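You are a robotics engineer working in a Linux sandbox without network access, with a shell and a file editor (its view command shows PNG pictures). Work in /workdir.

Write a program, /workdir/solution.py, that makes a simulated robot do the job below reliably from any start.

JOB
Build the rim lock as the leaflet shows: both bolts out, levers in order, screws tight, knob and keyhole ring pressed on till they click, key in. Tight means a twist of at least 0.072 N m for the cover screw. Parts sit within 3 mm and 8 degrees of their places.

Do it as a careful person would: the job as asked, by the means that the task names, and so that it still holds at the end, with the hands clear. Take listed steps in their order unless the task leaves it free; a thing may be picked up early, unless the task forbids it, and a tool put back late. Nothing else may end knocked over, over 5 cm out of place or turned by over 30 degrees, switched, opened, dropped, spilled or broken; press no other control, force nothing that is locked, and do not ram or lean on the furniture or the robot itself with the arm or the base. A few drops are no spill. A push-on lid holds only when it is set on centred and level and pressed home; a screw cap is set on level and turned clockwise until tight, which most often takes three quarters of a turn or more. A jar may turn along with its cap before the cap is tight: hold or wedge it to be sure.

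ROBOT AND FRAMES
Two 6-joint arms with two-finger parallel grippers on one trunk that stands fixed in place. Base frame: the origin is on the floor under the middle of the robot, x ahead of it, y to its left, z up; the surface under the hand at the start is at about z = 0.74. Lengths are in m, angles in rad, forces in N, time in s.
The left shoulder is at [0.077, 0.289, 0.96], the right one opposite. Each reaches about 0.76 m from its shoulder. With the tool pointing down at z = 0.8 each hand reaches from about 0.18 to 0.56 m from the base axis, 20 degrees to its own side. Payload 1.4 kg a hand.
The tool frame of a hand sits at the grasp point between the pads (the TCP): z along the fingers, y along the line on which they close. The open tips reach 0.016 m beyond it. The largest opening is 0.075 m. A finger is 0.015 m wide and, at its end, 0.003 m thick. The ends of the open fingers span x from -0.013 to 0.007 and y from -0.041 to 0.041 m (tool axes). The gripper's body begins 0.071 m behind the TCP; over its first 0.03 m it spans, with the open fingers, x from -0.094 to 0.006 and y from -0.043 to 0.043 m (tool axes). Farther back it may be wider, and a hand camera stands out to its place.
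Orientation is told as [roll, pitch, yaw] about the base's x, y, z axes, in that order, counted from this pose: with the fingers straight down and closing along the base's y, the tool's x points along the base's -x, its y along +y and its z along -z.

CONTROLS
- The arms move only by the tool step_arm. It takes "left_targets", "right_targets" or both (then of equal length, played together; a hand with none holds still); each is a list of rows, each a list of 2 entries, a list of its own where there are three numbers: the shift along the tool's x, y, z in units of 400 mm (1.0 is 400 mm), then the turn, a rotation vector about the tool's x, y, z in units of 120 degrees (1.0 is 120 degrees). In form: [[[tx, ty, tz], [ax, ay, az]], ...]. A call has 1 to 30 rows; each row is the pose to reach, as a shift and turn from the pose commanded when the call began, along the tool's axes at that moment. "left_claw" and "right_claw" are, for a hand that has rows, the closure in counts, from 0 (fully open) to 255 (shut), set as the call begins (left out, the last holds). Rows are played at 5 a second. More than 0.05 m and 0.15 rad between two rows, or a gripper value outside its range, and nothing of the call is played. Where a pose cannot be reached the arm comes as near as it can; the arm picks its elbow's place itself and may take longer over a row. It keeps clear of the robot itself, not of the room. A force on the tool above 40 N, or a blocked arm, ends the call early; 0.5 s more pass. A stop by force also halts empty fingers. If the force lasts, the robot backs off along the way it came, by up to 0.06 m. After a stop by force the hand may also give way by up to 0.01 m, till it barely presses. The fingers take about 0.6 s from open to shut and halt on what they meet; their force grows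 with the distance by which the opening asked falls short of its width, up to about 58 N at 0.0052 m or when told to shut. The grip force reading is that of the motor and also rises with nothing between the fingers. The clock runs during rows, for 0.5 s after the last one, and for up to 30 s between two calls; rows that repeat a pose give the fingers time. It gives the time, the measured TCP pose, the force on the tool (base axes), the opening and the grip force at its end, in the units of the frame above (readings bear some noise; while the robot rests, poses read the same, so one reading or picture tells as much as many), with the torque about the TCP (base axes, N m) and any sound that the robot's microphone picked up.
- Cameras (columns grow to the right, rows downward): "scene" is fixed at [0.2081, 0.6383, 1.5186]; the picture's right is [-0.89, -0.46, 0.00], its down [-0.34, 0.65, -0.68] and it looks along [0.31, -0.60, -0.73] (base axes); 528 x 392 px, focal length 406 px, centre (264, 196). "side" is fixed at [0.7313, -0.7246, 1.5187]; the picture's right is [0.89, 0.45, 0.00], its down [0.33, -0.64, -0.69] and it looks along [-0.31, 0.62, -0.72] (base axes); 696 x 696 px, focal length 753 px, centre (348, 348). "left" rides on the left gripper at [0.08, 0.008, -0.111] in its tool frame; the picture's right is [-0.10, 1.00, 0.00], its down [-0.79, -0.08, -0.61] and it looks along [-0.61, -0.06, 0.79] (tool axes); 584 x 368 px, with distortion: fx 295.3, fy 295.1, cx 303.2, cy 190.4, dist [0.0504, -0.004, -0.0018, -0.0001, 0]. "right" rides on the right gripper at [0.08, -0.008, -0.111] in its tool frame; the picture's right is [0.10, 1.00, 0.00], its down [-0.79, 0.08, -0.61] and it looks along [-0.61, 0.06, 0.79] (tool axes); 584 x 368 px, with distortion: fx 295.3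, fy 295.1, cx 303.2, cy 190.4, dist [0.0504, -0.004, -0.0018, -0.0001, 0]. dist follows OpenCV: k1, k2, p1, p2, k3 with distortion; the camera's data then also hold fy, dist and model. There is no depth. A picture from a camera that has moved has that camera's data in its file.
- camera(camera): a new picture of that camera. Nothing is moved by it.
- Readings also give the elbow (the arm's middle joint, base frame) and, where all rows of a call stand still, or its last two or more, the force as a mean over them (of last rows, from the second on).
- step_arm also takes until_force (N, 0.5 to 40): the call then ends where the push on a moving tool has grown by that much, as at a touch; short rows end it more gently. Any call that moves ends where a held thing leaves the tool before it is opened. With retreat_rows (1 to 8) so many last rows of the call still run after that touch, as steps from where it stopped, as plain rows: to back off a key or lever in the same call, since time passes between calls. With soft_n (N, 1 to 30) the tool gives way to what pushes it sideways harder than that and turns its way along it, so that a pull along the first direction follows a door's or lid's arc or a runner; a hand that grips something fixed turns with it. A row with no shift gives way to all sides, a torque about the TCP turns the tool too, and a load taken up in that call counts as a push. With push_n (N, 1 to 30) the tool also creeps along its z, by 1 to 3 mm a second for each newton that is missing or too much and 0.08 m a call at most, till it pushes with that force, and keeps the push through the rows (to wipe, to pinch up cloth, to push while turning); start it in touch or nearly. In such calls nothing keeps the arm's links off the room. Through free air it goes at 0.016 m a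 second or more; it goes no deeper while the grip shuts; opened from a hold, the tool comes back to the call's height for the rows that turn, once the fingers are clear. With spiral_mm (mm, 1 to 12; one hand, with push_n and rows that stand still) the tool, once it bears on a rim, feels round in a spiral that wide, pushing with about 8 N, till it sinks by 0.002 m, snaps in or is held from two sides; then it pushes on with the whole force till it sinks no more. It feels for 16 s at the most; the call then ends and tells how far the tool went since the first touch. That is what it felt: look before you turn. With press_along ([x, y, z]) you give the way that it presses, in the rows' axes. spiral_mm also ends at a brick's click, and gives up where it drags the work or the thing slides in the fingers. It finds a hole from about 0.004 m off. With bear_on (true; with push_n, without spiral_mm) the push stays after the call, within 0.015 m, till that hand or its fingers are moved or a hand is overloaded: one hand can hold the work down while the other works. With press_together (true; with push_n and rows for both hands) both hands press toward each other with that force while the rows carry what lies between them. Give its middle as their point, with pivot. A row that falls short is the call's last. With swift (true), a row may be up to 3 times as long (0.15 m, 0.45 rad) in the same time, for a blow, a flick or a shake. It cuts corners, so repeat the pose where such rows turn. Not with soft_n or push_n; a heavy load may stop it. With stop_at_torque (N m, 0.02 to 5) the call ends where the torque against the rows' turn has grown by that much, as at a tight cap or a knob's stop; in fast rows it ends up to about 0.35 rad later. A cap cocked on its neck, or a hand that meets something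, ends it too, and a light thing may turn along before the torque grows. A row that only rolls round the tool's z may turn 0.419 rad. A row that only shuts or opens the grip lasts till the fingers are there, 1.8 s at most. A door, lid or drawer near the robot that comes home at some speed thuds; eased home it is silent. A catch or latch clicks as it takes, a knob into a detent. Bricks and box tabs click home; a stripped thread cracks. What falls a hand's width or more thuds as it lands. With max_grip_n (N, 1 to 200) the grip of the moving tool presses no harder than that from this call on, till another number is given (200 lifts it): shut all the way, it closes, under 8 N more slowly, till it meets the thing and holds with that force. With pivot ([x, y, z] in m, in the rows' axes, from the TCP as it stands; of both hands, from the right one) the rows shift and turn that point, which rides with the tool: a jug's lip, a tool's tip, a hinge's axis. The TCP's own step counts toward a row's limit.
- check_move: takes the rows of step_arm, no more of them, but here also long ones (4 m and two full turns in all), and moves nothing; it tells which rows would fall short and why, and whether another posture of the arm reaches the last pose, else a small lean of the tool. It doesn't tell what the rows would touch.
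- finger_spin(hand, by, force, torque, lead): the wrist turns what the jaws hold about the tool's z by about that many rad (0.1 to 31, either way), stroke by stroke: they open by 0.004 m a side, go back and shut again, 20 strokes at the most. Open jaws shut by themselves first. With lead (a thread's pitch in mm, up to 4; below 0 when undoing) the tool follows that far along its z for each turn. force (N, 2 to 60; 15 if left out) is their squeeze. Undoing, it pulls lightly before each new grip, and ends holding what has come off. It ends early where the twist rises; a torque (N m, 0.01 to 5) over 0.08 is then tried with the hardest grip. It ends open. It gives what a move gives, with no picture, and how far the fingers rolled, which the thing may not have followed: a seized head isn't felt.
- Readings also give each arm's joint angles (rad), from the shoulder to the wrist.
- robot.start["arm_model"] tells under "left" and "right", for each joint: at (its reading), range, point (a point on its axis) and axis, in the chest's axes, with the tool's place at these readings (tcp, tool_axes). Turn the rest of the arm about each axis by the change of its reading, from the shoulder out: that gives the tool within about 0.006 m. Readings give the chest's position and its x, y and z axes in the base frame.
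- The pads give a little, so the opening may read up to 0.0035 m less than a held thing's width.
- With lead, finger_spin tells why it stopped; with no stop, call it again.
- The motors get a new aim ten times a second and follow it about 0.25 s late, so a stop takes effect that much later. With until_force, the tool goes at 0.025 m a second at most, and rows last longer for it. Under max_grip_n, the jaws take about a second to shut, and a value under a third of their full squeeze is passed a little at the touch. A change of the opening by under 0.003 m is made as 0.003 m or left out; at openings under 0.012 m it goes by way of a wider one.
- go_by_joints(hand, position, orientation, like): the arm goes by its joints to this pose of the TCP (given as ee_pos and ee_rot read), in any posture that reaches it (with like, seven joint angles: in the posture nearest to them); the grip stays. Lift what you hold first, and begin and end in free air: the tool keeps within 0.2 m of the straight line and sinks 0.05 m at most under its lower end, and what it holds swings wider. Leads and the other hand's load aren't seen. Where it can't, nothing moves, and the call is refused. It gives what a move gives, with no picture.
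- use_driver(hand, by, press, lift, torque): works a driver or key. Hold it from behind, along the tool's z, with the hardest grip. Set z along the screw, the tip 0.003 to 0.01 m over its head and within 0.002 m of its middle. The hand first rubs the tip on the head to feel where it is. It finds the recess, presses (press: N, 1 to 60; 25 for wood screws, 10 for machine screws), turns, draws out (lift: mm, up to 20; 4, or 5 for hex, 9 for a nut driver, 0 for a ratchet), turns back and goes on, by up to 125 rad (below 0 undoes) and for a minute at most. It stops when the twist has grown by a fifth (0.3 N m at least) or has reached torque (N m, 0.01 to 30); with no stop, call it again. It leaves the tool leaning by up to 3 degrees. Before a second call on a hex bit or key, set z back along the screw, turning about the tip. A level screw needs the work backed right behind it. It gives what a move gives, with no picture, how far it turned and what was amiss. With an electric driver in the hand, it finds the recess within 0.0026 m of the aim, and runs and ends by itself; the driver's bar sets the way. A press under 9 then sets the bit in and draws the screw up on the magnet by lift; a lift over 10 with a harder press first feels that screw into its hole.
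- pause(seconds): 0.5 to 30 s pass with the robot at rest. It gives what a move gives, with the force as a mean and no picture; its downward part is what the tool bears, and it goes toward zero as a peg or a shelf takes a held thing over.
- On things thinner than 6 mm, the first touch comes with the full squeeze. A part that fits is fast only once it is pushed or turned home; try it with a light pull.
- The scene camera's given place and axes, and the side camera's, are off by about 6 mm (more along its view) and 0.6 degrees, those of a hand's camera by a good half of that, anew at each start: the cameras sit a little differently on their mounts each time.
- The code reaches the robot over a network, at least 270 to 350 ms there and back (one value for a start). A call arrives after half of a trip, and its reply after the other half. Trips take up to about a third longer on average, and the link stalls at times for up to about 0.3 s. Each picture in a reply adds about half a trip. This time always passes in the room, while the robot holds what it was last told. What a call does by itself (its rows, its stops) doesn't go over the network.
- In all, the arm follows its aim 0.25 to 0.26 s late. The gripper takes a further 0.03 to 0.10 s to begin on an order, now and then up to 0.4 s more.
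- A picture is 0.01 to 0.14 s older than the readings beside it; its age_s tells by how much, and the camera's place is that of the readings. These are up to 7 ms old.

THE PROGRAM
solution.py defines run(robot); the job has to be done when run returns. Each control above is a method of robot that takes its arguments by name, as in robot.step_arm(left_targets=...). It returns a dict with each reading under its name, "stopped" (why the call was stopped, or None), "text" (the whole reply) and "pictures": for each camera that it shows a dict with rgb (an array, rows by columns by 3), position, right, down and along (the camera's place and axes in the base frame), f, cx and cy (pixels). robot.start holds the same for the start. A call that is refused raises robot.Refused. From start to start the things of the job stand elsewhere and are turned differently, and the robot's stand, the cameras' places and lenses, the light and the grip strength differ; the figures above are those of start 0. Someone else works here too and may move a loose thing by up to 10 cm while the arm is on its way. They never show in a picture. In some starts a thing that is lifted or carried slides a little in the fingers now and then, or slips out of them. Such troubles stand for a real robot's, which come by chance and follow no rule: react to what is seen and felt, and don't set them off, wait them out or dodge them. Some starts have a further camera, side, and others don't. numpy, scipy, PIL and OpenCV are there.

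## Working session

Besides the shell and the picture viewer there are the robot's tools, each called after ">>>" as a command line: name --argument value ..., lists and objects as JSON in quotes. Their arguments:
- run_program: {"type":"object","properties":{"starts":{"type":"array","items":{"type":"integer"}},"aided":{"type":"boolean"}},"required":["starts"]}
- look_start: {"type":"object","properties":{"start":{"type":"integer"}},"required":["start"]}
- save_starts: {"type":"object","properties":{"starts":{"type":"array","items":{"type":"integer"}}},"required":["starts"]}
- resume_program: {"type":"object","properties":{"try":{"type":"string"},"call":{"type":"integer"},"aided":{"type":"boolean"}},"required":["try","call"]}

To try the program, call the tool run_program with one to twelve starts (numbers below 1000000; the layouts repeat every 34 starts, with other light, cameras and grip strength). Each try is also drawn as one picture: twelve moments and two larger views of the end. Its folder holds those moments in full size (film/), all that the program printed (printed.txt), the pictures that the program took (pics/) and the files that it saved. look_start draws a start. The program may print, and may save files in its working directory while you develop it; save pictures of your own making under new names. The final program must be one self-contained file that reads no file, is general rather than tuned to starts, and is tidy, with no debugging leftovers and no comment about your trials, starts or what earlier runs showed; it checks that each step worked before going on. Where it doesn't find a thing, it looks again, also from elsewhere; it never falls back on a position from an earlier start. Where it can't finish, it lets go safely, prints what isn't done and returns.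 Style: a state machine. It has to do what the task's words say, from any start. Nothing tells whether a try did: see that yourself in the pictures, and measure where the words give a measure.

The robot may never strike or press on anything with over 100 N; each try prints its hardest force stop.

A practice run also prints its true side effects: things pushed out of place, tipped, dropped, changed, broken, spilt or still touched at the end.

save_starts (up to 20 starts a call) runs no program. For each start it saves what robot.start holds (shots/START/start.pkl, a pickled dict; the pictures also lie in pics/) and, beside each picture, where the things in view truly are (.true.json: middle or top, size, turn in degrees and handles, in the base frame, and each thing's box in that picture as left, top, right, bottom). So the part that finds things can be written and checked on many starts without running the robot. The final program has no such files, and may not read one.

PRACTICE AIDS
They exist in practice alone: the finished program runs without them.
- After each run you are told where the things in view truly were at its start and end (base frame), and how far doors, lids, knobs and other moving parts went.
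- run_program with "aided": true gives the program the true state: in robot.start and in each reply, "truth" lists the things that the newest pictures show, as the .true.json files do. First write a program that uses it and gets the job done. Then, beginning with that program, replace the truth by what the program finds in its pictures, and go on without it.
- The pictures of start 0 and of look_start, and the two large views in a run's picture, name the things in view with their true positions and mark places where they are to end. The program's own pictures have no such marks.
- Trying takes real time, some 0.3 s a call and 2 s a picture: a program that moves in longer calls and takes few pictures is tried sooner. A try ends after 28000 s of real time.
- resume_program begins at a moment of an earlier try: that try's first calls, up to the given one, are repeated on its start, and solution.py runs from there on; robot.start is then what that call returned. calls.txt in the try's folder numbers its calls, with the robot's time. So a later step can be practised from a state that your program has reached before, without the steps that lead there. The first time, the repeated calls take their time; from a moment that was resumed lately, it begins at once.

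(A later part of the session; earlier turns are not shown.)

```bash
cd /workdir && cat src/l_job.py
```

```text
# ---------------------------------------------------------------- the job

class Job:
    """The state machine. Each state is a method that returns the next one, or None at the end."""
    PATIENCE = 12

    def __init__(self, robot):
        self.robot = robot
        self.bench = Bench([Arm(robot, side) for side in ("right", "left")])
        self.part = self.plan = self.hold = self.hunt = None
        self.last_seen = np.array([400.0, 0.0, TABLE])
        self.setbacks = 0

    def step(self, state):
        """Runs one state. A setback leads to recovery, and too many with one part to giving up."""
        try:
            return state()
        except (Setback, ValueError, self.robot.Refused) as setback:
            print(f"{state.__name__}: {setback}")
            self.setbacks += 1
            return self.recover if self.setbacks <= self.PATIENCE else self.give_up

    @property
    def home(self):
        return self.bench.case.where @ self.part.home

    @property
    def leniency(self):
        """With each setback, a little less has to show of a part for it to count as seen."""
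        return max(0.9 ** self.setbacks, 0.6)

    # ---- getting hold of a part

    def survey(self):
        for arm in self.bench.arms:
            arm.park()
        self.bench.survey()
        return self.next_part

    def next_part(self):
        self.part = next((part for part in self.bench.parts if not part.fitted), None)
        return self.finish if not self.part else self.find if self.part.where is None else self.choose

    def sighted(self, view):
        """Corrects the pose of the lying part by a close picture, and tells whether that shows it."""
        part = self.part
        doubt = sigmas((1.5, 1.5, 1), (2, 2, 3)) if part.tumbled else sigmas((1.5, 1.5, 0.5), (0.3, 0.3, 3))
        yaws = [0] if part.is_round(part.where) else steps(9, 3)
        score, where = track(self.bench.match([view], part, part.where), part.at_rest(part.where), pose(part.middle),
                             doubt, (steps(7, 1), steps(7, 1), [0], [0], [0], yaws))
        if score > self.leniency * part.least_score:
            part.where = where
        return part.where is where

    def confirm(self, view):
        if not self.sighted(view):
            raise Setback(f"the {self.part.name} is not where it was")

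    def choose(self):
        self.plan = Planner(self.bench, self.part).best()
        if not np.isfinite(self.plan.cost):
            raise Setback(f"no hand can get at the {self.part.name}")
        return self.pick if self.plan.drag is None else self.drag

    def drag(self):
        arm, part, grip = self.bench.use(self.plan.arm), self.part, self.plan.grip
        arm.set_opening(grip.width)
        arm.travel(shifted(part.where @ grip.tool, 20 * Z))
        self.confirm(arm.look())
        arm.move(shifted(part.where @ grip.tool, 3 * Z), 4.0)
        arm.drag(self.plan.drag)
        part.where = shifted(part.where, self.plan.drag)
        self.setbacks += 1
        return self.find if self.setbacks <= self.PATIENCE else self.give_up

    def pick(self):
        arm, part, grip = self.bench.use(self.plan.arm), self.part, self.plan.grip
        way = way_in(part.where @ grip.tool)
        opening = roomiest_opening(part.where @ grip.tool, grip.width, grip.slack, self.bench.others())
        arm.set_opening(opening if opening >= grip.width + 11 else grip.width + 14)
        arm.travel(shifted(part.where @ grip.tool, 45 * way))
        self.confirm(arm.look())
        if opening < grip.width + 11:
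            arm.set_opening(opening)
        arm.ease(shifted(part.where @ grip.tool, 18 * way))
        self.confirm(arm.look())
        arm.land(part.where @ grip.tool, way, 12)
        self.take_hold(arm, grip, part.where)
        self.hold.inspect(arm.look())
        arm.move(shifted(arm.tool, 45 * Z), 8.0)
        self.see_held()
        return self.fit if self.plan.stop is None else self.hand_over if self.plan.taker else self.set_down

    def take_hold(self, arm, grip, where):
        hold = Hold(self.bench, arm, self.part, grip, where)
        if not hold.firm:
            raise Setback(f"the fingers missed the {self.part.name}")
        self.hold = hold

    def see_held(self):
        """Looks at the part in the fingers, and returns the picture."""
        view, hidden = self.hold.arm.look(), self.part.shape.radius < 20 and not self.hold.grip.final
        if not self.hold.firm or self.hold.inspect(view) < (0 if hidden else 0.8 * self.leniency ** 3 * self.part.least_score):
            raise Setback(f"the {self.part.name} is not in the fingers as it should be")
        return view

    def let_go(self, way):
        hold, self.hold = self.hold, None
        hold.let_go(way)

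    def set_down(self):
        hold, stop, part = self.hold, self.plan.stop, self.part
        self.bench.use(hold.arm).travel(hold.tool_for(shifted(stop, 35 * Z)))
        hold.inspect(hold.arm.look())
        hold.arm.ease(*[hold.tool_for(shifted(stop, height * Z)) for height in (7, 5, 3, 1, 0, -1, -1.5)], force=0.6)
        self.let_go(40 * way_in(hold.arm.tool))
        part.lay(part.where, 5)
        return self.choose if not part.tumbled and self.sighted(hold.arm.look()) else self.find

    def hand_over(self):
        giving, taker, grip, part = self.hold, self.plan.taker, self.plan.taker_grip, self.part
        giver = giving.arm
        giver.travel(giving.tool_for(self.plan.stop))
        self.see_held()
        where, fingers = giving.where, [(shape, giver.tool @ place) for shape, place in hand_shapes(giver.opening)]
        taker.set_opening(roomiest_opening(where @ grip.tool, grip.width, grip.slack, [(part.shape, where), *fingers]))
        taker.travel(where @ grip.tool @ pose(-45 * Z))
        for back in (18, 0):
            where = giving.seen_from(taker.look())
            taker.land(where @ grip.tool @ pose(-back * Z), -taker.tool[:3, 2], 10)
        self.take_hold(taker, grip, where)
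        giving.let_go(-45 * giver.tool[:3, 2])
        self.hold.seen_from(giver.look())
        giver.park()
        self.see_held()
        return self.fit

    # ---- putting it in

    def sight_home(self):
        view = self.see_held()
        return self.bench.sight_lock(view, (self.part.shape, self.hold.where)) @ self.part.home

    def fit(self):
        hold, part, arm = self.hold, self.part, self.hold.arm
        if not Planner(self.bench, part).face_home(hold):
            raise Setback(f"the {part.name} sits badly in the fingers")
        arm.travel(hold.tool_for(shifted(self.home, Z * (part.entry + 18))))
        home = self.sight_home()
        for _ in range(4):
            arm.ease(hold.tool_for(shifted(home, Z * (part.entry + 7))))
            home = self.sight_home()
            if hold.feel_in(home):
                if part.slides:
                    hold.line_up(home)
                self.let_go(Z * (part.entry + 22))
                part.where = shifted(self.home, Z * (4 if part.finish == "screw" else 0))
                return self.fasten
        raise Setback(f"the {part.name} would not go in")

    def fasten(self):
        if self.part.fast or not self.part.finish:
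            return self.check
        return self.screw_down if self.part.finish == "screw" else self.press_home

    def press_home(self):
        part = self.part
        plan = Planner(self.bench, part).for_pressing()
        if not np.isfinite(plan.cost):
            raise Setback(f"no hand can press the {part.name} on")
        arm, grip = self.bench.use(plan.arm), plan.grip
        arm.set_opening(grip.width + grip.slack)
        arm.travel(shifted(self.home @ grip.tool, 25 * Z))
        home = shifted(self.bench.sight_lock(arm.look()) @ part.home, Z)
        arm.land(home @ grip.tool, Z, 12)
        self.take_hold(arm, grip, home)
        arm.press()
        if not arm.clicked:
            raise Setback(f"the {part.name} did not click")
        self.let_go(Z * (part.entry + 22))
        return self.check

    def screw_down(self):
        spinner = Spinner(self.bench, self.part)
        height = spinner.measure()
        for _ in range(7):
            spinner.run_down(max(height, 1.0))
            height = spinner.measure()
            if height < 2 and spinner.tighten():
                self.part.fast = True
                return self.check
        raise Setback(f"the {self.part.name} would not tighten")

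    def check(self):
        hunt = Hunt(self.bench, self.part, self.leniency)
        if not hunt.at_home():
            raise Setback(f"the {self.part.name} is not seen in its place")
        return self.accept(hunt)

    def accept(self, hunt):
        """Notes the part as fitted, and how the lock looks with it."""
        self.part.where, self.part.fitted = self.home, True
        self.bench.lock_views = [hunt.revisit(before).keep(self.bench.things) for before in self.bench.lock_views]
        self.plan, self.setbacks = None, 0
        return self.next_part

    # ---- setbacks

    def recover(self):
        """Gets the empty hands clear. A part that is still held is set down, and any other is looked for."""
        if self.plan:
            self.part.failed_grips += [grip.tool for grip in (self.plan.grip, self.plan.taker_grip) if grip]
            self.plan = None
        if self.hold:
            self.hold.arm.take(self.robot.pause(seconds=1))
            if not self.hold.firm:
                self.part.where, self.hold = self.hold.where, None
        for arm in self.bench.arms:
            if not arm.parked and not (self.hold and self.hold.arm is arm):
                arm.withdraw()
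        if self.part:
            return self.put_back if self.hold else self.find
        return self.next_part if self.bench.lock_views else self.survey

    def put_back(self):
        self.plan = Plan(stop=Planner(self.bench, self.part).way_down(self.hold))
        return self.set_down

    def find(self):
        part = self.part
        if part.where is not None:
            self.last_seen = part.middle
        hunt = self.hunt = self.hunt or Hunt(self.bench, part, self.leniency)
        found, self.hunt = hunt.find(self.last_seen), None
        if not found:
            raise Setback(f"the {part.name} was not found")
        if not part.is_in(self.home):
            return self.choose
        return self.fasten if part.finish and not part.fast else self.accept(hunt)

    def give_up(self):
        """Sets down what is held, gets the hands clear and says what is left to do."""
        if self.hold and self.step(self.put_back) == self.set_down:
            self.step(self.set_down)
        self.hold = None
        self.step(self.recover)
        self.step(self.finish)
        print("Not done:", ", ".join(part.name for part in self.bench.parts if not part.fitted) or "parking the hands")

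    def finish(self):
        for arm in self.bench.arms:
            arm.park()


def run(robot):
    job = Job(robot)
    state = job.survey
    while state:
        state = job.step(state)
```

```bash
cd /workdir && cat src/k_hunt.py src/k_hold.py src/k_screw.py
```

```text
# ---------------------------------------------------------------- looking for a part that has gone astray

def novelty(view, before):
    """From 0 to 1, how much each pixel differs from an earlier picture from the same place, shadows aside."""
    now = view.tints(0.9)
    then = sample(before.tints(0.9), before.project(view.ground(TABLE + 20)))
    then += np.median((now - then)[::4, ::4], axis=(0, 1))
    low, high = (spread(then, np.ones((3, 3), np.uint8)) for spread in (cv2.erode, cv2.dilate))
    change = np.maximum(np.maximum(now - high, (low - now) * np.float32([0.25, 1, 1])), 0)
    return ramp(np.linalg.norm(change / (0.2, 0.06, 0.06), axis=2), 0.4, 1.1)


def jostled(poses, centre, spread, rng):
    """The poses, each shifted and turned at random about a point of the thing."""
    twists = rng.normal(size=(len(poses), 6)) * spread * (rng.random((len(poses), 6)) < 0.6)
    result = poses.copy()
    result[:, :3, :3] = rot(twists[:, 3:]) @ poses[:, :3, :3]
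    result[:, :3, 3] += twists[:, :3] + (poses - result)[:, :3, :3] @ centre
    return result


class Hunt:
    """Looks for a part that may lie anywhere and anyhow, by its colour and by what has changed on the bench."""
    POINTS = 300

    def __init__(self, bench, part, leniency=1.0):
        self.bench, self.part, self.leniency = bench, part, leniency
        self.revisited, self.tried = {}, []

    # ---- pictures

    def add(self, view, before=None):
        """Works out, from -1 to 1, how much each pixel of a picture speaks for the part."""
        bench, part = self.bench, self.part
        view.materials = materials(view)
        table, free, own = (view.materials[name] / np.float32(255) for name in ("table", "free", part.colour))
        table *= 1 - own * (part.colour == "green")
        unlike = [thing for thing in bench.things if part.colour in ("red", "green", "blue") or (
            thing is not bench.case and part.colour in ("brass", "yellow") and thing.colour in ("dark", "steel"))]
        known = silhouette(view, bench.others(part), 2) | (bench.clutter.gap(view.ground(TABLE + 3)) < 3)
        pro, con = np.where(known, own * ~silhouette(view, bench.others(part, *unlike), 2), 1 - table), table
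        if before:
            stale = [(thing.shape, then) for thing, then in before.scene.items()
                     if then is not None and (thing is part or not np.array_equal(then, thing.where))]
            stale += [(thing.shape, thing.where) for thing, then in before.scene.items()
                      if thing.where is not None and thing is not part and not np.array_equal(then, thing.where)]
            fresh, changed = ~silhouette(view, stale, 3), novelty(view, before)
            pro = np.where(fresh, changed * (1 - table), pro)
            con = np.maximum(con, fresh * (1 - 0.7 * own))
        view.signs = (free * (pro - (1 - pro) * con)).astype(np.float32)
        view.materials["sought"] = (127.5 + 127.5 * view.signs).astype(np.uint8)
        return view

    def revisit(self, before):
        if before not in self.revisited:
            view = self.bench.look_from(before.arm, before.arm.true_pose(before.reading))
            self.revisited[before] = self.add(self.bench.register(view) if before in self.bench.lock_views else view, before)
        return self.revisited[before]

    # ---- poses

    def agreement(self, views, where):
        """From -1 to 1, how much the pixels that a pose covers speak for the part."""
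        points, others = apply(where, (self.part.mark or self.part.shape).some(self.POINTS)), self.bench.others(self.part)
        signs = np.concatenate([sample(view.signs, view.project(points))[view.sees(points + Z, others)] for view in views])
        return signs.sum() / (len(signs) + 10)

    def room(self, points):
        return np.minimum(gaps(points, self.bench.others(self.part)), points[..., 2] - TABLE)

    def likelihood(self, views, poses):
        """How well each pose covers the signs of the part, and rests on something without sinking into it."""
        shape = self.part.shape
        points = apply_each(poses, shape.some(self.POINTS))
        cell, covered = 1.3 * np.sqrt(shape.area / self.POINTS), 0.0
        for view in views:
            uv = view.project(points)
            size = cell * view.focal[0] / np.linalg.norm(points[0, 0] - view.eye)
            cells = (uv // size).astype(int) % 32 @ (32, 1) + 1024 * np.arange(len(poses))[:, None]
            covered += (sample(view.signs, uv) / np.bincount(cells.ravel())[cells]).sum(1)
        room = self.room(points[:, :100] + Z)
        return covered * cell ** 2 / (shape.area / 4 * len(views)) - 2 * (room < 0).mean(1) - 0.03 * room.min(1).clip(2)

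    def rough_poses(self, views, spot):
        """A few unlike poses near a spot that suit the signs, by random search."""
        part, shape, rng = self.part, self.part.shape, np.random.default_rng(0)
        square = np.tile(Rotation.create_group("O").as_matrix(), (100, 1, 1))
        turns = np.concatenate([Rotation.random(1200, random_state=0).as_matrix(),
                                spun(2, rng.uniform(0, 2 * np.pi, len(square)))[:, :3, :3] @ square])
        poses = np.array([lying(shape, r, TABLE) for r in turns])
        poses[:, :2, 3] += spot[:2] + rng.normal(size=(len(poses), 2)) * (4 + shape.radius / 5)
        poses[:, 2, 3] += rng.uniform(-0.3, 1, len(poses)).clip(0) * min(self.bench.roof(spot[None])[0] - TABLE, 45)
        scores = np.concatenate([self.likelihood(views, some) for some in np.array_split(poses, 4)])
        for count, scale in zip(np.geomspace(120, 24, 22).astype(int), np.geomspace(1, 0.1, 22)):
            best = np.argsort(-scores)[:count]
            tries = jostled(np.repeat(poses[best], 9, 0), shape.centre, scale * sigmas(6 + shape.radius / 6, 25), rng)
            tries[::9] = poses[best]
            results = self.likelihood(views, tries).reshape(count, 9)
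            poses, scores = tries[results.argmax(1) + 9 * np.arange(count)], results.max(1)
        unlike = []
        for where in poses[np.argsort(-scores)]:
            if all(np.dot(part.apart(where, other), (3, 1)) > 14 for other in unlike):
                unlike.append(where)
        middle = pose(shape.centre)
        flips = [unlike[0] @ middle @ pose(r=turn(axis, 180)) @ inv(middle) for axis in (X, Y, Z)]
        return unlike[:6] + flips

    def settled(self, views, where):
        """Slides a pose along the line of sight till it rests on something, since pictures tell distances poorly."""
        points, slides = apply(where, self.part.shape.skin), steps(10, 0.5)
        sight = unit(sum(unit(view.eye - points.mean(0)) for view in views))
        room = self.room(points + slides[:, None, None] * sight).min(1)
        return shifted(where, sight * slides[np.argmin(np.abs(room - 0.3).clip(0.6) + np.abs(slides) / 4)])

    def polished(self, views, where):
        """Score and mean pose of the fits to each picture by itself, since each camera may be a little off."""
        centre = self.part.shape.centre
        matches = [self.bench.match([view], self.part, where) for view in views]
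        fits = [match.refine(where, pose(apply(where, centre)), sigmas((1.5, 1.5, 0.5), 1.5)) for match in matches]
        twist = np.mean([twist_between(where, fit, centre) for fit in fits], axis=0)
        return np.mean([match.score(fit) for match, fit in zip(matches, fits)]), nudged(where, twist, apply(where, centre))

    def fit(self, views, guess):
        match, frame = self.bench.match(views, self.part, guess), pose(apply(guess, self.part.shape.centre), guess[:3, :3])
        swing = steps(1, 1) * min(8.0, 200 / self.part.shape.radius)
        found = match.search(guess, frame, *[steps(3, 1.5)] * 3, swing, swing, swing)
        found = match.refine(match.refine(found, frame, sigmas(2, 4)), frame, sigmas(2, 4), (1, 0.7, 0.7))
        resting, floating = self.polished(views, self.settled(views, found)), self.polished(views, found)
        return resting if resting[0] > 0.85 * floating[0] else floating

    def convincing(self, score, agreement):
        least = self.part.least_score
        return score > self.leniency * least and score + 0.4 * agreement > np.sqrt(self.leniency) * (least + 0.13)

    def examine(self, spot):
        """Takes a close look at a spot, and tells whether the part is there."""
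        bench, part = self.bench, self.part
        self.tried.append(spot)
        close = [self.add(bench.register(view) if bench.over_lock(spot, 70) else view) for view in bench.look_twice(spot)]
        if not close:
            return False
        if bench.over_lock(spot, 40):
            close += map(self.revisit, bench.lock_views)
        views = list(dict.fromkeys(close + best_views(list(self.revisited.values()), part.shape, pose(spot), [], 2)))
        home, guesses = bench.case.where @ part.home, self.rough_poses(views, spot)
        guesses += [home] if bench.over_lock(spot, 0) else [part.nearest_rest(guess) for guess in guesses[:1] + guesses[-3:]]
        fits = [self.fit(close, guess) for guess in guesses]
        merits = ([score + 0.06 * (part.rests_at(where, 3) or part.apart(where, home)[0] < 3) for score, where in fits]
                  + 0.2 * self.likelihood(views, np.array([where for _, where in fits])))
        score, where = fits[merits.argmax()]
        if not self.convincing(score, self.agreement(views, where)):
            return False
        skin = apply(where, part.shape.skin)
        alone = gaps(skin, bench.others(part)).min() > 4 and bench.clutter.gap(skin).min() > 2
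        part.lay(where, 6 if alone else 2.5)
        return True

    # ---- searches

    def suspects(self, last):
        """The spots at which the pictures show signs of the part, the likeliest first."""
        shape, chart = self.part.shape, Chart(self.revisited.values(), TABLE + 12, [], "sought")
        size = (3 + shape.radius / 2.5) / Chart.CELL
        shares = cv2.GaussianBlur(chart.looks[0].clip(0), (0, 0), size) * 2 * np.pi * (size * Chart.CELL) ** 2 / (shape.area / 6)
        peaks = (shares == ndimage.maximum_filter(shares, int(3 * size))) & (shares > 0.15) & (platform_gap(chart.cells) > 35)
        ranks = np.abs(np.log(shares[peaks])) + np.linalg.norm((chart.cells[peaks] - last)[:, :2], axis=1) / 150
        return [spot for spot in chart.cells[peaks][np.argsort(ranks)]
                if all(np.linalg.norm(spot - other) > 15 for other in self.tried)]

    def search(self, befores, last):
        for before in befores:
            self.revisit(before)
        return any(self.examine(spot) for spot in self.suspects(last)[:3])

    def find(self, last):
        """Looks near where the part was last, then all over the bench, and then once more from other places."""
        bench, self.part.where = self.bench, None
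        near = best_views(bench.bench_views, COVER, flat(*last[:2], TABLE), [], 2)
        first = bench.lock_views + near[:1] if bench.over_lock(last, 90) else near
        if self.search(first, last) or self.search(bench.lock_views + bench.bench_views, last):
            return True
        self.revisited, self.tried = {view: self.add(view) for view in bench.look_round()}, []
        spots = [apply(where, self.part.shape.centre) for _, where in bench.sightings(self.part, list(self.revisited))]
        return any(map(self.examine, spots[:2])) or self.search([], last)

    def at_home(self):
        """Looks at the lock from two sides, and tells whether the part is in its place."""
        bench, part = self.bench, self.part
        views, home = [self.revisit(before) for before in bench.lock_views], bench.case.where @ part.home
        score, part.where = track(bench.match(views, part, home), home, pose(apply(home, part.shape.centre)),
                                  sigmas((1, 1, 1), (1.5, 1.5, 2)), (steps(6, 1), steps(6, 1), steps(3, 3), [0], [0], steps(9, 3)))
        return self.convincing(score, self.agreement(views, part.where)) and part.is_in(home)


# ---------------------------------------------------------------- a part in a hand

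def track(match, guess, frame, doubt, *searches, toll=0.0):
    """Score and pose of a thing that most likely lies at the guess, but may have moved within some ranges.

    A move has to improve the score by `toll` for each mm.
    """
    spreads = (1.5, 1, 0.7, 0.7)
    near = match.refine(guess, frame, doubt, spreads)
    best = match.score(near), near
    bar = 1.15 * best[0] + 0.03
    for ranges in searches:
        far = match.refine(match.search(guess, frame, *ranges), frame, 3 * doubt, spreads)
        score, way = match.score(far), np.linalg.norm(apply(far - near, match.shape.skin), axis=1).max()
        if score - toll * way > bar:
            best, bar = (score, far), score - toll * way
    return best


class Hold:
    """A part between the fingers of one hand."""
    SPOTS = np.dstack(np.meshgrid(steps(4, 0.25), steps(4, 0.25)))
    SWINGS, BEARING, TURNING = (2.0, 3.5, 5.0, 5.0), 0.4, 1.15

    def __init__(self, bench, arm, part, grip, where):
        """Shuts the fingers on a part that is at `where`."""
        self.bench, self.arm, self.part, self.grip = bench, arm, part, grip
        off = inv(arm.tool) @ where @ grip.tool
        self.in_hand = self.seat = pose(off[:3, 3] * (1, 0, 1), rot(rotvec(off[:3, :3]) * Y)) @ inv(grip.tool)
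        arm.clicked = part.fast = False
        self.centre_search((0, 0))
        if grip.width < 13:
            arm.set_opening(0, 3)
        arm.set_opening(0)

    def bear(self):
        self.arm.load, self.arm.weight = apply(self.in_hand, self.part.shape.some(200)), self.part.weight

    @property
    def where(self):
        return self.arm.tool @ self.in_hand

    @property
    def firm(self):
        return max(0.85 * self.grip.width - 4.3, 0.6) < self.arm.opening < self.grip.width + 2

    def tool_for(self, where):
        return where @ inv(self.in_hand)

    def inspect(self, view):
        """Measures how the part sits in the fingers, starting from where it was last seen to come to rest."""
        tool, where = self.arm.tool, self.arm.tool @ self.seat
        up = (where[:3, :3] @ self.part.home[2, :3]) if self.grip.final else Z
        frame = pose(apply(tool, Z * 10), np.c_[unit(np.cross(tool[:3, 1], up)), tool[:3, 1],
                                                unit(np.cross(np.cross(tool[:3, 1], up), tool[:3, 1]))])
        large = self.part.shape.radius > 20
        slips = [(steps(6, 1), steps(1, 1), steps(6, 2), [0], steps(12, 2), steps(2, 2)),
                 (steps(2, 1), steps(1, 1), steps(2, 2), [0], steps(6, 2), steps(20, 1))] if large else []
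        score, where = track(self.bench.match([view], self.part, where), where, frame,
                             sigmas((0.7, 0.4, 0.6), (0.7, 1.5, 1.5)), *slips, toll=0.006)
        self.in_hand = inv(tool) @ where
        shift, angle = self.part.apart(self.seat, self.in_hand)
        if large and (shift > 1.5 or angle > 2.5):
            self.seat = self.in_hand
        self.part.where = None
        self.bear()
        return score

    def seen_from(self, view):
        """Measures how the part sits in the fingers from the other hand's picture, and tells its pose in that picture."""
        guess, fingers = self.arm.tool, hand_shapes(self.arm.opening)[:2]
        match = Match([view], Group((self.part.shape, self.in_hand), *fingers))
        frame = pose(apply(guess, TIPS), view.camera[:3, :3])
        tool = match.search(guess, frame, steps(9, 1), steps(9, 1), steps(6, 3) + 3, [0], [0], steps(2, 2))
        tool = match.refine(tool, frame, sigmas(2, 1))
        sight = unit(apply(tool, TIPS) - view.eye)
        tool = shifted(tool, sight * (sight @ twist_between(tool, guess, TIPS)[:3]))    # the motors tell the distance better
        match = Match([view], self.part.shape, [(shape, tool @ where) for shape, where in fingers])
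        _, where = track(match, tool @ self.in_hand, tool @ pose(10 * Z), sigmas((1, 0.5, 1), (0.5, 2, 1)),
                         (steps(4, 1), [0], steps(4, 1), [0], steps(10, 1), [0]), toll=0.006)
        self.in_hand = self.seat = inv(tool) @ where
        return where

    # ---- feeling it into its place

    def offset(self, home):
        return apply(self.where, self.part.tip) - apply(home, self.part.tip)

    def centre_search(self, spot):
        """Sets how likely the way in is to lie at each of the spots."""
        self.belief = 1 / (1 + ((self.SPOTS - spot) ** 2).sum(-1) / 4) ** 2

    def stir(self, home, spot, heights, swings, forces):
        """Circles about a spot at some heights, twisting a little and bearing down, and tells where the part ends up."""
        part, arm, phases = self.part, self.arm, self.TURNING * np.arange(len(heights))
        tip = apply(home, part.tip)
        twist = min(0.8 / np.linalg.norm((apply(home, part.shape.skin) - tip)[:, :2], axis=1).max(), 0.09) / 4
        tools = [self.tool_for(nudged(home, np.r_[spot + swing * np.array([np.cos(phase), np.sin(phase)]),
                                                  height, 0, 0, twist * swing * np.sin(0.7 * phase)], tip))
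                 for height, swing, phase in zip(heights, swings, phases)]
        arm.rock(arm.aims_for([arm.tool, *tools], np.r_[0, forces], apply(self.in_hand, part.tip)))
        return self.offset(home)

    def tap(self, home, spot, rim, swing):
        """Comes down on a rim, and slides over it in a widening spiral with a light load."""
        rows = np.arange(28)
        return self.stir(home, spot, rim + np.interp(rows, (0, 2, 20, 27), (3, -1, -1, -2.5)),
                         np.interp(rows, (1, 18, 21, 27), (0, swing, swing, 0)),
                         np.interp(rows, (0, 2, 20, 27), (0, self.BEARING, self.BEARING, 1)))

    def push(self, home, start):
        rows = np.arange(10)
        return self.stir(home, start[:2], np.interp(rows, (-1, 4), (start[2], max(start[2] - 6, self.part.drop))),
                         np.interp(rows, (-1, 3, 9), (0, 1.5, 0)), np.interp(rows, (2, 8), (0, 1)))

    def feel_in(self, home):
        """Works the part down as far as it goes, trying again beside where it is held up, and tells whether it is in."""
        part, height = self.part, self.part.entry
        for swing in self.SWINGS:
            spot = self.SPOTS.reshape(-1, 2)[ndimage.gaussian_filter(self.belief, 2).argmax()]
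            at = self.tap(home, spot, height, swing)
            if height - at[2] > 4:
                self.centre_search(np.clip(0.7 * at[:2], -1.5, 1.5))
            while height - at[2] > 1.5 and at[2] > part.drop + 0.5:
                height, at = at[2], self.push(home, at)
            if (height := at[2]) < part.enough:
                return True
            self.belief *= 1 - 0.6 * np.exp(-((self.SPOTS - spot) ** 2).sum(-1) / swing) * (swing > 2)
        return False

    def line_up(self, home):
        """Shifts a bolt, which is free to slide in its place, till it stands out as far as it should."""
        for _ in range(5):
            if abs(short := 0.4 - self.offset(home) @ home[:3, 0]) < 0.7:
                break
            goal = shifted(self.arm.tool, short * home[:3, 0] - Z)
            self.arm.ease(*glide(shifted(goal, 5 * Z), goal, 2.0, True), force=0.5)

    def let_go(self, way):
        """Opens the fingers as far as there is room, and takes them away."""
        arm = self.arm
        self.part.where, self.part.fast = self.where, arm.clicked
        arm.play([arm.reading] * 2)
        arm.set_opening(roomiest_opening(arm.tool, self.grip.width, RELEASE, self.bench.others(self.part)))
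        arm.unload()
        arm.move(shifted(arm.tool, way), 8.0)


# ---------------------------------------------------------------- turning a screw with the fingers

class Spinner:
    """One hand, upright over a screw that stands in its hole."""
    YAWS = np.arange(360, -360, -7.5)
    PITCH, TIGHT = 0.7, 0.1
    OPEN, SHUT = 19.0, 6.5

    def __init__(self, bench, screw):
        self.bench, self.screw = bench, screw
        self.home = bench.case.where @ screw.home
        self.arm = bench.use(max(bench.arms, key=lambda arm: len(self.sweep(arm))))
        self.yaws = self.sweep(self.arm)
        if len(self.yaws) < 8:
            raise Setback(f"no hand can turn the {screw.name}")

    def tools(self, yaws):
        """Poses with the fingertips round the head, just above the cover."""
        return np.array([pose(apply(self.home, Z * 31), turn(Z, yaw) @ HAND_DOWN) for yaw in yaws])

    def sweep(self, arm):
        """The longest clockwise run of yaws that an arm can go through."""
        tools = self.tools(self.YAWS)
        runs, count = ndimage.label(np.minimum(arm.leeway(tools), arm.leeway(moved(tools, 18 * Z))) > 3)
        return max((self.YAWS[runs == k + 1] for k in range(count)), key=len, default=[])

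    def measure(self):
        """Looks at the screw, and tells how far it stands above its seat."""
        self.arm.set_opening(self.OPEN)
        self.arm.travel(shifted(self.tools(self.yaws)[0], 14 * Z))
        view = self.arm.look()
        self.home = self.bench.sight_lock(view) @ self.screw.home
        guess = shifted(self.home, Z * (self.screw.where - self.home)[2, 3])
        score, self.screw.where = track(Match([view], SCREW, self.bench.others(self.screw)), guess, self.home,
                                        sigmas((0.4, 0.4, 2), (3, 3, 0.1)), ([0], [0], steps(8, 1), [0], [0], [0]))
        if score < 0.22:
            raise Setback(f"the {self.screw.name} is not in its hole")
        return (self.screw.where - self.home)[2, 3]

    def run_down(self, depth):
        """Turns the screw in, stroke by stroke, by about that depth or till it grows stiff."""
        arm, tools = self.arm, self.tools(self.yaws)
        aims = arm.aims_for(tools)
        arm.land(tools[0], Z, 10)
        start = arm.aim
        for _ in range(int(depth / self.PITCH * len(self.YAWS) / 2 / len(aims)) + 1):
            start = shifted(start, 0.7 * twist_between(arm.tool, tools[0], TIPS)[:3])
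            arm.set_opening(self.SHUT)
            gripped = arm.opening > self.SHUT + 0.3
            stiff = gripped and not arm.try_play(aims, stop_at_torque=self.TIGHT + 0.04)
            arm.set_opening(self.OPEN)
            if stiff or not gripped:
                break
            arm.play([shifted(aim, 4 * Z) for aim in (*aims[::-3], start, start)], swift=True)
            arm.play([shifted(start, 2 * Z), start])
        arm.move(shifted(arm.tool, 14 * Z))

    def tighten(self):
        """Turns on with the wrist's own feel for the twist, and tells whether that rose to the full torque at once."""
        arm = self.arm
        arm.land(self.tools(self.yaws)[0], Z, 10)
        arm.take(arm.robot.finger_spin(hand=arm.side, by=2.0, force=20, torque=self.TIGHT, lead=self.PITCH))
        rolled = re.search(r"fingers rolled: (-?[\d.]+)", arm.reply["text"])
        tight = "rose to the torque" in arm.reply["text"] and bool(rolled) and abs(float(rolled[1])) < 0.8
        arm.lose_aim()
        arm.move(shifted(arm.tool, 16 * Z))
        return tight
```

```bash
cd /workdir && cat src/j_plan.py src/i_bench.py
```

```text
# ---------------------------------------------------------------- choosing hands and grips

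RELEASE = 3.5
HAND = hand_points(0)
SPREAD = hand_points(1) - HAND
SIGHT = np.linspace((80, 0, -111), (15, 0, 16), 10)
MARGIN = np.clip(-HAND[:, 2] - 10, 0, 35) / 5


def moved(tools, by):
    tools = tools.copy()
    tools[..., :3, 3] += by
    return tools


def hand_at(tools, openings):
    return apply_each(tools, HAND + SPREAD * np.asarray(openings)[..., None, None])


def roomiest_opening(tool, width, least, things):
    """The opening, at least so much over a part's width, that leaves the fingers most room from it and from other things."""
    openings = np.minimum(width + np.arange(least, 17, 1.5), WIDEST)
    points = hand_at(tool[None], openings)
    dip = np.maximum(TABLE + 0.5 - points[..., 2].min(1), 0)
    return openings[np.min([gaps(points, things).min(1), (openings - width) / 2, 9 - 3 * dip], axis=0).argmax()]


def spread_out(tools, costs, count):
    """Indices of up to so many cheap grips that differ in their attitudes."""
    costs, chosen = costs.copy(), []
    while len(chosen) < count and np.isfinite(costs).any():
        chosen.append(costs.argmin())
        likeness = (tools[:, :3, :3] * tools[chosen[-1], :3, :3]).sum((1, 2))
        costs += np.exp((likeness - 3) * 8)
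        costs[chosen[-1]] = np.inf
    return np.array(chosen, int)


@dataclass
class Plan:
    """A hand takes a part and puts it home, or sets it down at `stop`, or holds it out there for the other.

    With `drag` it only lays a fingertip on the part and draws it that far.
    """
    cost: float = np.inf
    arm: Arm = None
    grip: Grip = None
    stop: np.ndarray = None
    taker: Arm = None
    taker_grip: Grip = None
    drag: np.ndarray = None


def cheapest(*plans):
    return min(plans, key=lambda plan: plan.cost, default=Plan())


class Planner:
    """Weighs all grips of a part by reach and clearance, for each hand and each way to its home."""
    RELAY, HANDOVER = 3.0, 3.5
    MEETING = np.array([330.0, 0.0, TABLE + 190])

    def __init__(self, bench, part):
        self.bench, self.part, self.others = bench, part, bench.others(part)
        grips = [g for g in part.grips if (part.shape.gap(hand_at(g.tool, g.width + g.slack)) - MARGIN).min() > 0.4]
        self.grips = [Grip(twin @ g.tool, g.width, g.slack, g.cost, g.final) for twin in part.twins for g in grips]
        self.tools, self.widths, self.slacks, self.own, final = (np.array([getattr(g, key) for g in self.grips])
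                                                                 for key in ("tool", "width", "slack", "cost", "final"))
        self.own += part.shunned(self.tools)
        self.home = {}
        for arm in bench.arms:
            costs = np.full(len(final), np.inf)
            costs[final] = self.home_costs(arm, self.tools[final], self.widths[final])
            self.home[arm] = np.tile(costs.reshape(len(part.twins), -1).min(0), len(part.twins))

    # ---- what a pose of the hand costs

    def reach_costs(self, arm, tools, rise):
        leeway = np.minimum(arm.leeway(tools), arm.leeway(moved(tools, rise)))
        return np.where(leeway > 2, 5 / np.maximum(leeway, 1) + 2.5 * (1 + tools[..., 2, 2]), np.inf)

    def costs(self, arm, tools, widths, slacks, rise, most=400):
        """The cost of each pose of the hand, which comes to it from `rise` away."""
        costs = self.reach_costs(arm, tools, rise)
        ok = np.isfinite(costs) & (platform_gap(apply_each(tools, SIGHT)) > 8).all(1)
        heights = tools[ok, 2, :3] @ HAND.T + tools[ok, 2, :3] @ SPREAD.T * widths[ok, None] + tools[ok, 2, 3:]
        ok[ok] = (heights - MARGIN > TABLE - 0.6).all(1)
        rise = np.broadcast_to(rise, (len(tools), 3))
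        for some in np.array_split(np.flatnonzero(ok), ok.sum() // most + 1):
            points = hand_at(tools[some], (widths + slacks)[some])
            free = ((self.bench.leaflet_gap(points) > MARGIN) & (platform_gap(points) > 25)).all(1)
            room = np.min([(gaps(points + share * rise[some, None], self.others) - MARGIN).min(1)
                           for share in (0, 0.2, 0.5)], axis=0)
            cluttered = (self.bench.clutter.gap(points) < MARGIN + 1).mean(1)
            costs[some] += np.where(free & (room > 0), np.maximum(3 - room, 0) ** 2 / 4, np.inf) + 4 * np.sqrt(cluttered)
        return np.where(ok, costs, np.inf)

    def home_costs(self, arm, tools, widths, lift=0.0):
        home = shifted(self.bench.case.where @ self.part.home, Z * (self.part.drop + lift))
        steepness = unit(apply_each(home @ tools, SIGHT[:1])[:, 0] - apply(home, self.part.tip))[:, 2]
        return self.costs(arm, home @ tools, widths, RELEASE, Z * (self.part.entry + 15)) + 2 * (1 - steepness)

    def pick_costs(self, arm, where, among=slice(None)):
        tools = where @ self.tools[among]
        return self.costs(arm, tools, self.widths[among], self.slacks[among], 30 * way_in(tools)) + self.own[among]

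    def down_costs(self, arm, places, tools, widths):
        """What it costs to set the part down in some grips, and by how much it falls as the fingers touch first."""
        falls = np.maximum(TABLE - hand_at(places @ tools, widths)[..., 2].min(1), 0)
        return self.costs(arm, moved(places @ tools, falls[:, None] * Z), widths, 8, 35 * Z) + falls / 3, falls

    # ---- the ways home

    def without_stop(self, picks):
        plans = []
        for arm, costs in picks.items():
            g = np.argmin(costs + self.home[arm])
            plans.append(Plan(costs[g] + self.home[arm][g], arm, self.grips[g]))
        return cheapest(*plans)

    def handovers(self, arm, among):
        """For each of some grips, the best plan that passes the part on to the other hand."""
        taker = next(other for other in self.bench.arms if other is not arm)
        onward = self.home[taker] + self.own
        takes = spread_out(self.tools, onward, 40)
        attitudes = Rotation.random(700, random_state=0).as_matrix()
        stops = np.array([pose(self.MEETING - r @ self.part.shape.centre, r) for r in attitudes])
        give, take = (self.reach_costs(a, t := stops[:, None] @ self.tools[k], -45 * t[..., :3, 2])
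                      + 3 * np.maximum(a.sign * t[..., 1, 2] + 0.4, 0) for a, k in ((arm, among), (taker, takes)))
        plans = []
        for column, g in enumerate(among):
            giver = [(shape, self.tools[g] @ where) for shape, where in hand_shapes(self.widths[g] + RELEASE)]
            room = np.min([(gaps(hand_at(self.tools[takes] @ pose(-Z * back), (self.widths + self.slacks)[takes]), giver)
                            - MARGIN).min(1, initial=99) for back in (0, 15)], axis=0)
            total = give[:, column, None] + take + onward[takes] + np.where(room > 0.5, 3 / np.maximum(room, 0.5), np.inf)
            plans.append(Plan())
            if np.isfinite(total).any():
                stop, t = np.unravel_index(total.argmin(), total.shape)
                plans[-1] = Plan(total.min() + self.HANDOVER, arm, self.grips[g], stops[stop], taker, self.grips[takes[t]])
        return plans

    def with_handover(self, picks):
        plans = []
        for arm, costs in picks.items():
            among = spread_out(self.tools, costs, 25)
            for g, plan in zip(among, self.handovers(arm, among)):
                plan.cost += costs[g]
                plans.append(plan)
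        return cheapest(*plans)

    def free_places(self, rest):
        """Poses on the table, in one attitude, with room all round."""
        rng = np.random.default_rng(len(self.part.failed_grips))
        places = np.array([flat(x, y, TABLE, yaw) @ rest for x, y, yaw in rng.uniform((250, -400, 0), (520, 400, 360), (2500, 3))])
        points = apply_each(places, self.part.shape.some(60))
        room = np.minimum(gaps(points, self.others), self.bench.clutter.gap(points)).min(1)
        return places[(room > min(11, room.max() - 0.1)) & (points[..., 0].min(1) > 225)][:600]

    def with_relay(self, picks, rest, onward):
        """The best plan that sets the part down, in that attitude, where a hand can take it better."""
        places = self.free_places(rest)
        upright = 3 * (1 + (rest @ self.tools)[:, 2, 2])
        firsts = {arm: spread_out(self.tools, costs + upright, 30) for arm, costs in picks.items()}
        seconds = {arm: spread_out(self.tools, costs + self.own + upright, 40) for arm, costs in onward.items()}
        rough = sum(np.min([(self.reach_costs(arm, places[:, None] @ self.tools[among], 45 * Z) + costs[arm][among])
                            .min(1, initial=np.inf) for arm, among in side.items()], axis=0)
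                    for side, costs in ((firsts, picks), (seconds, onward)))
        best = Plan()
        for place in places[np.argsort(rough)[:25]]:
            again = min((self.pick_costs(arm, place, among) + onward[arm][among]).min(initial=np.inf)
                        for arm, among in seconds.items())
            for arm, among in firsts.items():
                costs, falls = self.down_costs(arm, place, self.tools[among], self.widths[among])
                total = picks[arm][among] + costs + again + self.RELAY
                if total.min(initial=np.inf) < best.cost:
                    k = total.argmin()
                    best = Plan(total[k], arm, self.grips[among[k]], shifted(place, falls[k] * Z))
        return best

    def drags(self):
        """The shifts along the bench that have room, and what taking the part costs after each."""
        part = self.part
        points = apply(part.where, part.shape.some(80))
        among = np.flatnonzero((part.where @ self.tools)[:, 2, 2] < -0.5)
        among = among[::len(among) // 700 + 1]
        for by in (turn(Z, yaw) @ X * length for yaw in range(0, 360, 30) for length in (25, 55, 90)):
            swept = points + np.linspace(by / 6, by, 8)[:, None] + Z
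            if gaps(swept, self.others).min() > 0 and self.bench.clutter.gap(swept[-1]).min() > 0 and swept[..., 0].min() > 215:
                cost = min(self.pick_costs(arm, shifted(part.where, by), among).min(initial=np.inf) for arm in self.bench.arms)
                yield by, min(cost, 20 + (part.middle + by)[0] / 50) + np.linalg.norm(by) / 40

    def with_drag(self):
        """The best plan that draws the part, under a fingertip, to where it can be taken."""
        part, plans = self.part, []
        skin = apply(part.where, part.shape.skin)
        crest = skin[skin[:, 2] > skin[:, 2].max() - 1.5]
        turns = Rotation.random(5000, random_state=len(part.failed_grips)).as_matrix()
        drags = sorted(self.drags(), key=lambda drag: drag[1])[:5]
        for arm, opening in itertools.product(self.bench.arms, (0.0, WIDEST)):
            spot = crest[np.argmin(np.linalg.norm(crest - arm.linkage.base, axis=1)
                                   + 2 * np.linalg.norm(crest - part.middle, axis=1))]
            tips = hand_points(opening)[:20] @ np.swapaxes(turns, 1, 2)
            lowest = np.exp(tips[..., 2:].min(1, keepdims=True) - tips[..., 2:])
            tools = np.array([pose(spot - tip, r) for tip, r in zip((tips * lowest).sum(1) / lowest.sum(1), turns)])
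            tools = tools[(turns[:, 2, 2] < -0.3) & (turns[:, 2, 0] < 0.6)]
            widths = np.full(len(tools), opening)
            costs = self.costs(arm, tools, widths, 0, 20 * Z) + opening / 50 + part.shunned(inv(part.where) @ tools)
            among = np.argsort(costs)[:60]
            for by, onward in drags:
                total = costs[among] + sum(self.costs(arm, moved(tools[among], share * by), widths[among], 0, 20 * Z)
                                           for share in (0.5, 1)) / 4
                tool = inv(part.where) @ tools[among[total.argmin()]]
                plans.append(Plan(total.min() + onward, arm, Grip(tool, opening, 0, 0, False), drag=by))
        return cheapest(*plans)

    def for_pressing(self):
        """The hand and grip that take the part most nearly upright in its home."""
        home = self.bench.case.where @ self.part.home
        slants = np.degrees(np.arccos(np.clip(-(home @ self.tools)[:, 2, 2], -1, 1)))
        return self.without_stop({arm: self.pick_costs(arm, home) + slants for arm in self.bench.arms})

    def best(self):
        part = self.part
        picks = {arm: self.pick_costs(arm, part.where) for arm in self.bench.arms}
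        upright = lying(part.shape, part.rests[0][:3, :3])
        plan = self.without_stop(picks)
        if plan.cost > self.RELAY + 1.5:
            plan = cheapest(plan, self.with_relay(picks, upright, self.home))
        if plan.cost > self.HANDOVER + 3:
            plan = cheapest(plan, self.with_handover(picks))
        if not np.isfinite(plan.cost):
            rest = lying(part.shape, part.where[:3, :3])
            onward = {arm: np.full(len(self.grips), np.inf) for arm in self.bench.arms}
            for arm, costs in onward.items():
                among = spread_out(self.tools, self.own + 10 * (1 + (rest @ self.tools)[:, 2, 2]), 25)
                costs[among] = [p.cost for p in self.handovers(arm, among)]
            plan = self.with_relay(picks, rest, onward)
        return plan if np.isfinite(plan.cost) else self.with_drag()

    def face_home(self, hold):
        """Takes the held part as that of its twins which goes home best, and tells whether it can go home at all."""
        in_hands = hold.in_hand @ self.part.twins
        costs = self.home_costs(hold.arm, np.linalg.inv(in_hands), np.full(len(in_hands), hold.grip.width), 2.0)
        hold.in_hand, hold.seat = in_hands[costs.argmin()], hold.seat @ self.part.twins[costs.argmin()]
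        return np.isfinite(costs.min())

    def way_down(self, hold):
        """A place on the table for a part that is in a hand, in its usual attitude if that can be."""
        for attitude in (self.part.rests[0], hold.where):
            places = self.free_places(lying(self.part.shape, attitude[:3, :3]))
            costs, falls = self.down_costs(hold.arm, places, inv(hold.in_hand), np.full(len(places), hold.arm.opening))
            if np.isfinite(costs).any():
                return shifted(places[costs.argmin()], falls[costs.argmin()] * Z)
        raise Setback(f"there is no place to set the {self.part.name} down")


# ---------------------------------------------------------------- what is known of the bench

class Bench:
    """The things on the bench, where they are, and the pictures that tell so."""
    HEADROOM, CLOSE = 22, (200, 230, 270, 340, 420)
    SPOTS = np.array(list(itertools.product(range(210, 820, 20), range(-530, 540, 20), [TABLE])))

    def __init__(self, arms):
        self.arms = arms
        self.case, self.rack, self.stand, self.driver = fixtures()
        self.parts = [*works(), *trim()]
        self.named = {part.name: part for part in self.parts}
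        self.things = [self.case, self.rack, self.stand, self.driver, *self.parts]
        self.views, self.bench_views, self.lock_views = [], [], []
        self.rounds = 0
        self.clutter = None

    def others(self, *things):
        return [(other.shape, other.where) for other in self.things if other.where is not None and other not in things]

    def over_lock(self, point, margin):
        return all(np.abs(apply(inv(self.case.where), point)[:2]) < np.add((75, 56), margin))

    def match(self, views, part, where):
        """A match for a part near a pose, by the cue that shows its edges best there."""
        cue = "shade" if self.over_lock(apply(where, part.shape.centre), 5) else part.cue
        return Match(views, part.shape, self.others(part), cue)

    def roof(self, points):
        """The height of whatever stands on the bench beneath or beside each point."""
        heights = self.clutter.roof(points)
        for shape, where in self.others():
            corners = apply(where, np.vstack(shape.corners))
            near = ((points > corners.min(0) - 20) & (points < corners.max(0) + 20))[..., :2].all(-1)
            heights[near] = np.maximum(heights[near], corners[:, 2].max())
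        return heights

    def leaflet_gap(self, points):
        return self.clutter.leaflet_gap(points)

    def use(self, arm):
        """Gets the other arm out of the way of this one."""
        for other in self.arms:
            if other is not arm:
                other.park()
        return arm

    def look_at(self, spot, distances=CLOSE):
        """A picture of a spot from the hand that can see it from most nearly above."""
        def awkwardness(arm):
            tools, flaws = arm.vantages(spot, distances)
            return (flaws + 0.05 * arm.effort(tools)).min(initial=np.inf)
        return self.use(min(self.arms, key=awkwardness)).look_at(spot, distances)

    def look_twice(self, spot, distances=CLOSE, details=()):
        """Two pictures of a spot, and of some details round it, from well apart; none if it is out of reach."""
        pairs = []
        for arm in self.arms:
            tools, flaws = arm.vantages(spot, distances)
            if len(details) and len(tools):
                own = next(view for view in self.bench_views if view.arm is arm)
                flaws += 3 * (1 - clarity(own, tools @ arm.mount, details)).sum(1)
            pairs.append((*arm.stereo(spot, tools, flaws), arm))
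        _, tools, arm = min(pairs, key=lambda pair: pair[0])
        return [self.look_from(arm, tool) for tool in tools]

    def look_from(self, arm, tool):
        self.use(arm).open_wide()
        arm.travel(tool)
        return arm.look()

    # ---- surveying

    def look_round(self):
        """Takes pictures till every spot of the bench has been in plain sight, each time from other places."""
        rng, views, wanted = np.random.default_rng(self.rounds), [], np.ones(len(self.SPOTS), np.float32)
        self.rounds += 1
        for arm in self.arms:
            self.use(arm).open_wide()
            own = arm.sign * self.SPOTS[:, 1] > 0
            tools = np.concatenate([rng.permutation(arm.vantages(spot, [340])[0])[:12] for spot in rng.choice(self.SPOTS[own], 200)])
            clarities, chosen = clarity(arm.look(), tools @ arm.mount, self.SPOTS), []
            while (gains := np.minimum(clarities, wanted) @ (own * wanted ** 2)).max() > 1.5:
                chosen.append(gains.argmax())
                wanted = np.maximum(wanted - clarities[chosen[-1]], 0)
            while chosen:
                views.append(self.look_from(arm, tools[chosen.pop(arm.effort(tools[chosen]).argmin())]))
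        return views

    def calibrate(self, sightings):
        adjust(self.arms, sightings)
        for view in self.views:
            view.arm.place(view)

    def settle_case(self, sightings):
        """Calibrates on the largest group of sightings of the case that agree."""
        poses = [sighting.view.camera @ sighting.seen for sighting in sightings]
        agree = np.array([[np.linalg.norm((a - b)[:3, 3]) < 50 and angle_between(a, b) < 15 for b in poses] for a in poses])
        best = np.argmax(agree @ [sighting.score for sighting in sightings])
        self.case.where = poses[best]
        self.calibrate(list(itertools.compress(sightings, agree[best])))

    def survey(self):
        """Finds the case, measures the arms against it, and then finds everything else."""
        self.bench_views = self.look_round()
        self.views += self.bench_views
        for arm in self.arms:
            own = [view for view in self.views if view.arm is arm]
            arm.find_eye([view.picture for view in own])
            for view in own:
                arm.place(view)
        self.views += [self.look_at(place[:3, 3], [380]) for _, place in likely_places(self.case, pose(), self.views, [], 1)]
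        sightings = list(filter(None, (first_sighting(self.case, view) for view in self.views)))
        if not sightings:
            raise Setback("the lock case was not found")
        self.settle_case(sightings)
        for arm in self.arms[::-1]:
            for tool in varied_vantages(arm, self.case.middle, 6):
                self.views.append(self.look_from(arm, tool))
                sightings += filter(None, [first_sighting(self.case, self.views[-1])])
        self.settle_case(sightings)
        plain = [part for part in self.parts if part.colour != "steel"]
        things = [self.rack, self.stand, *sorted(plain, key=lambda part: -part.shape.radius)]
        for _ in range(2):
            for thing in things:
                self.locate(thing, self.views)
            self.calibrate([sighting for view in self.views for thing in (self.case, *things)
                            if thing.where is not None and (sighting := next_sighting(thing, view, self.others(thing)))])
        self.locate(self.driver, self.views)
        self.named["spindle"].where = None if self.stand.where is None else shifted(self.stand.where, Z * 4)
        for name in ("key", "spring", "first screw", "second screw"):
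            self.identify(self.named[name], self.views)
        self.clutter = Clutter(self.views, self.others())
        for arm in self.arms:
            arm.ground = self
        seats = np.vstack([apply(self.case.where @ part.home, part.shape.some(8)) for part in self.parts])
        self.lock_views = [self.register(view) for view in self.look_twice(self.case.middle, (230, 260, 290), seats)]
        for view in self.bench_views + self.lock_views:
            view.keep(self.things)
        self.views = []

    def sightings(self, thing, views):
        """The places at which some pictures may show a thing, as (likelihood, pose), the likeliest first."""
        for rest in thing.rests:
            bottom = TABLE + apply(rest, np.vstack(thing.shape.corners))[:, 2].min()
            found = search(thing, rest, views, self.others(thing) if bottom < TABLE + 10 else self.others(thing, self.rack))
            if found and found[0][0] > 0.4 * thing.least_score:
                return found
        return []

    def locate(self, thing, views):
        """Looks for a thing in some pictures, and tells how likely it is to lie where it was found."""
        likelihood, where = (self.sightings(thing, views) or [(0, None)])[0]
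        thing.where, thing.tumbled = where if likelihood > thing.least_score / 2 else None, False
        return likelihood

    def identify(self, part, views):
        """Locates a part with close looks at its likeliest places, since from afar a stain or a glint may pass for it."""
        part.where = None
        for _, where in self.sightings(part, views)[:4]:
            views += self.look_twice(apply(where, part.shape.centre))
            if self.locate(part, views) > 0.5 * part.least_score + 0.12:
                break

    def sight_lock(self, view, *in_front):
        """The case's pose as a close picture has it."""
        cover = self.named["cover"]
        anchor, place = (cover, cover.home) if cover.fitted else (self.case, pose())
        match = Match([view], anchor.shape, [*self.others(anchor), *in_front])
        _, found = track(match, anchor.where, pose(anchor.middle), sigmas((1.5, 1.5, 0.6), (0.3, 0.3, 0.7)),
                         (steps(6, 1), steps(6, 1), [0], [0], [0], steps(2, 1)))
        return found @ inv(place)

    def register(self, view):
        """Corrects a picture's camera so that it shows the case where that is known to be."""
        view.camera = self.case.where @ inv(self.sight_lock(view)) @ view.camera
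        return view


class Clutter:
    """Where the table bears something that is none of the known things."""
    HEIGHT, LAYER = 28, 12

    def __init__(self, views, known):
        chart = Chart(views, TABLE + 3, known, "table")
        x, y = np.moveaxis(chart.cells[..., :2], -1, 0)
        taken = ndimage.binary_opening(chart.looks[0] < -0.5, np.ones((4, 4)))
        leaflet = ndimage.binary_opening(taken & (x > LEAFLET_FOOT) & (np.abs(y) < 500), np.ones((12, 50)))
        foot = ndimage.minimum_filter1d(np.where(leaflet, x, np.inf).min(0), 25)
        heights = np.where(leaflet, np.minimum((x - foot) / LEAFLET_SLOPE, LEAFLET_TOP), -1)
        heights[-1] = LEAFLET_TOP
        self.low = chart.low
        self.distances = np.array([ndimage.distance_transform_edt(~solid).astype(np.float16) * Chart.CELL for solid in (
            taken, *[heights >= level for level in range(0, LEAFLET_TOP + 1, self.LAYER)])])

    def _at(self, layers, points):
        cells = np.clip(np.rint((points[..., :2] - self.low) / Chart.CELL), 0, np.array(self.distances.shape[1:]) - 1)
        return self.distances[(layers, *np.moveaxis(cells.astype(int), -1, 0))]

    def gap(self, points):
        return np.maximum(self._at(0, points), points[..., 2] - TABLE - self.HEIGHT)

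    def roof(self, points):
        tall = np.where(points[..., 0] > LEAFLET_FOOT + 80, 100, self.HEIGHT + 10)
        return TABLE + np.where(self._at(0, points) < 20, tall, 10)

    def leaflet_gap(self, points):
        """How far points stay from the leaflet that leans at the back of the bench."""
        up = points[..., 2] - TABLE
        return np.maximum(self._at(1 + up.clip(0, LEAFLET_TOP).astype(int) // self.LAYER, points), up - LEAFLET_TOP)
```

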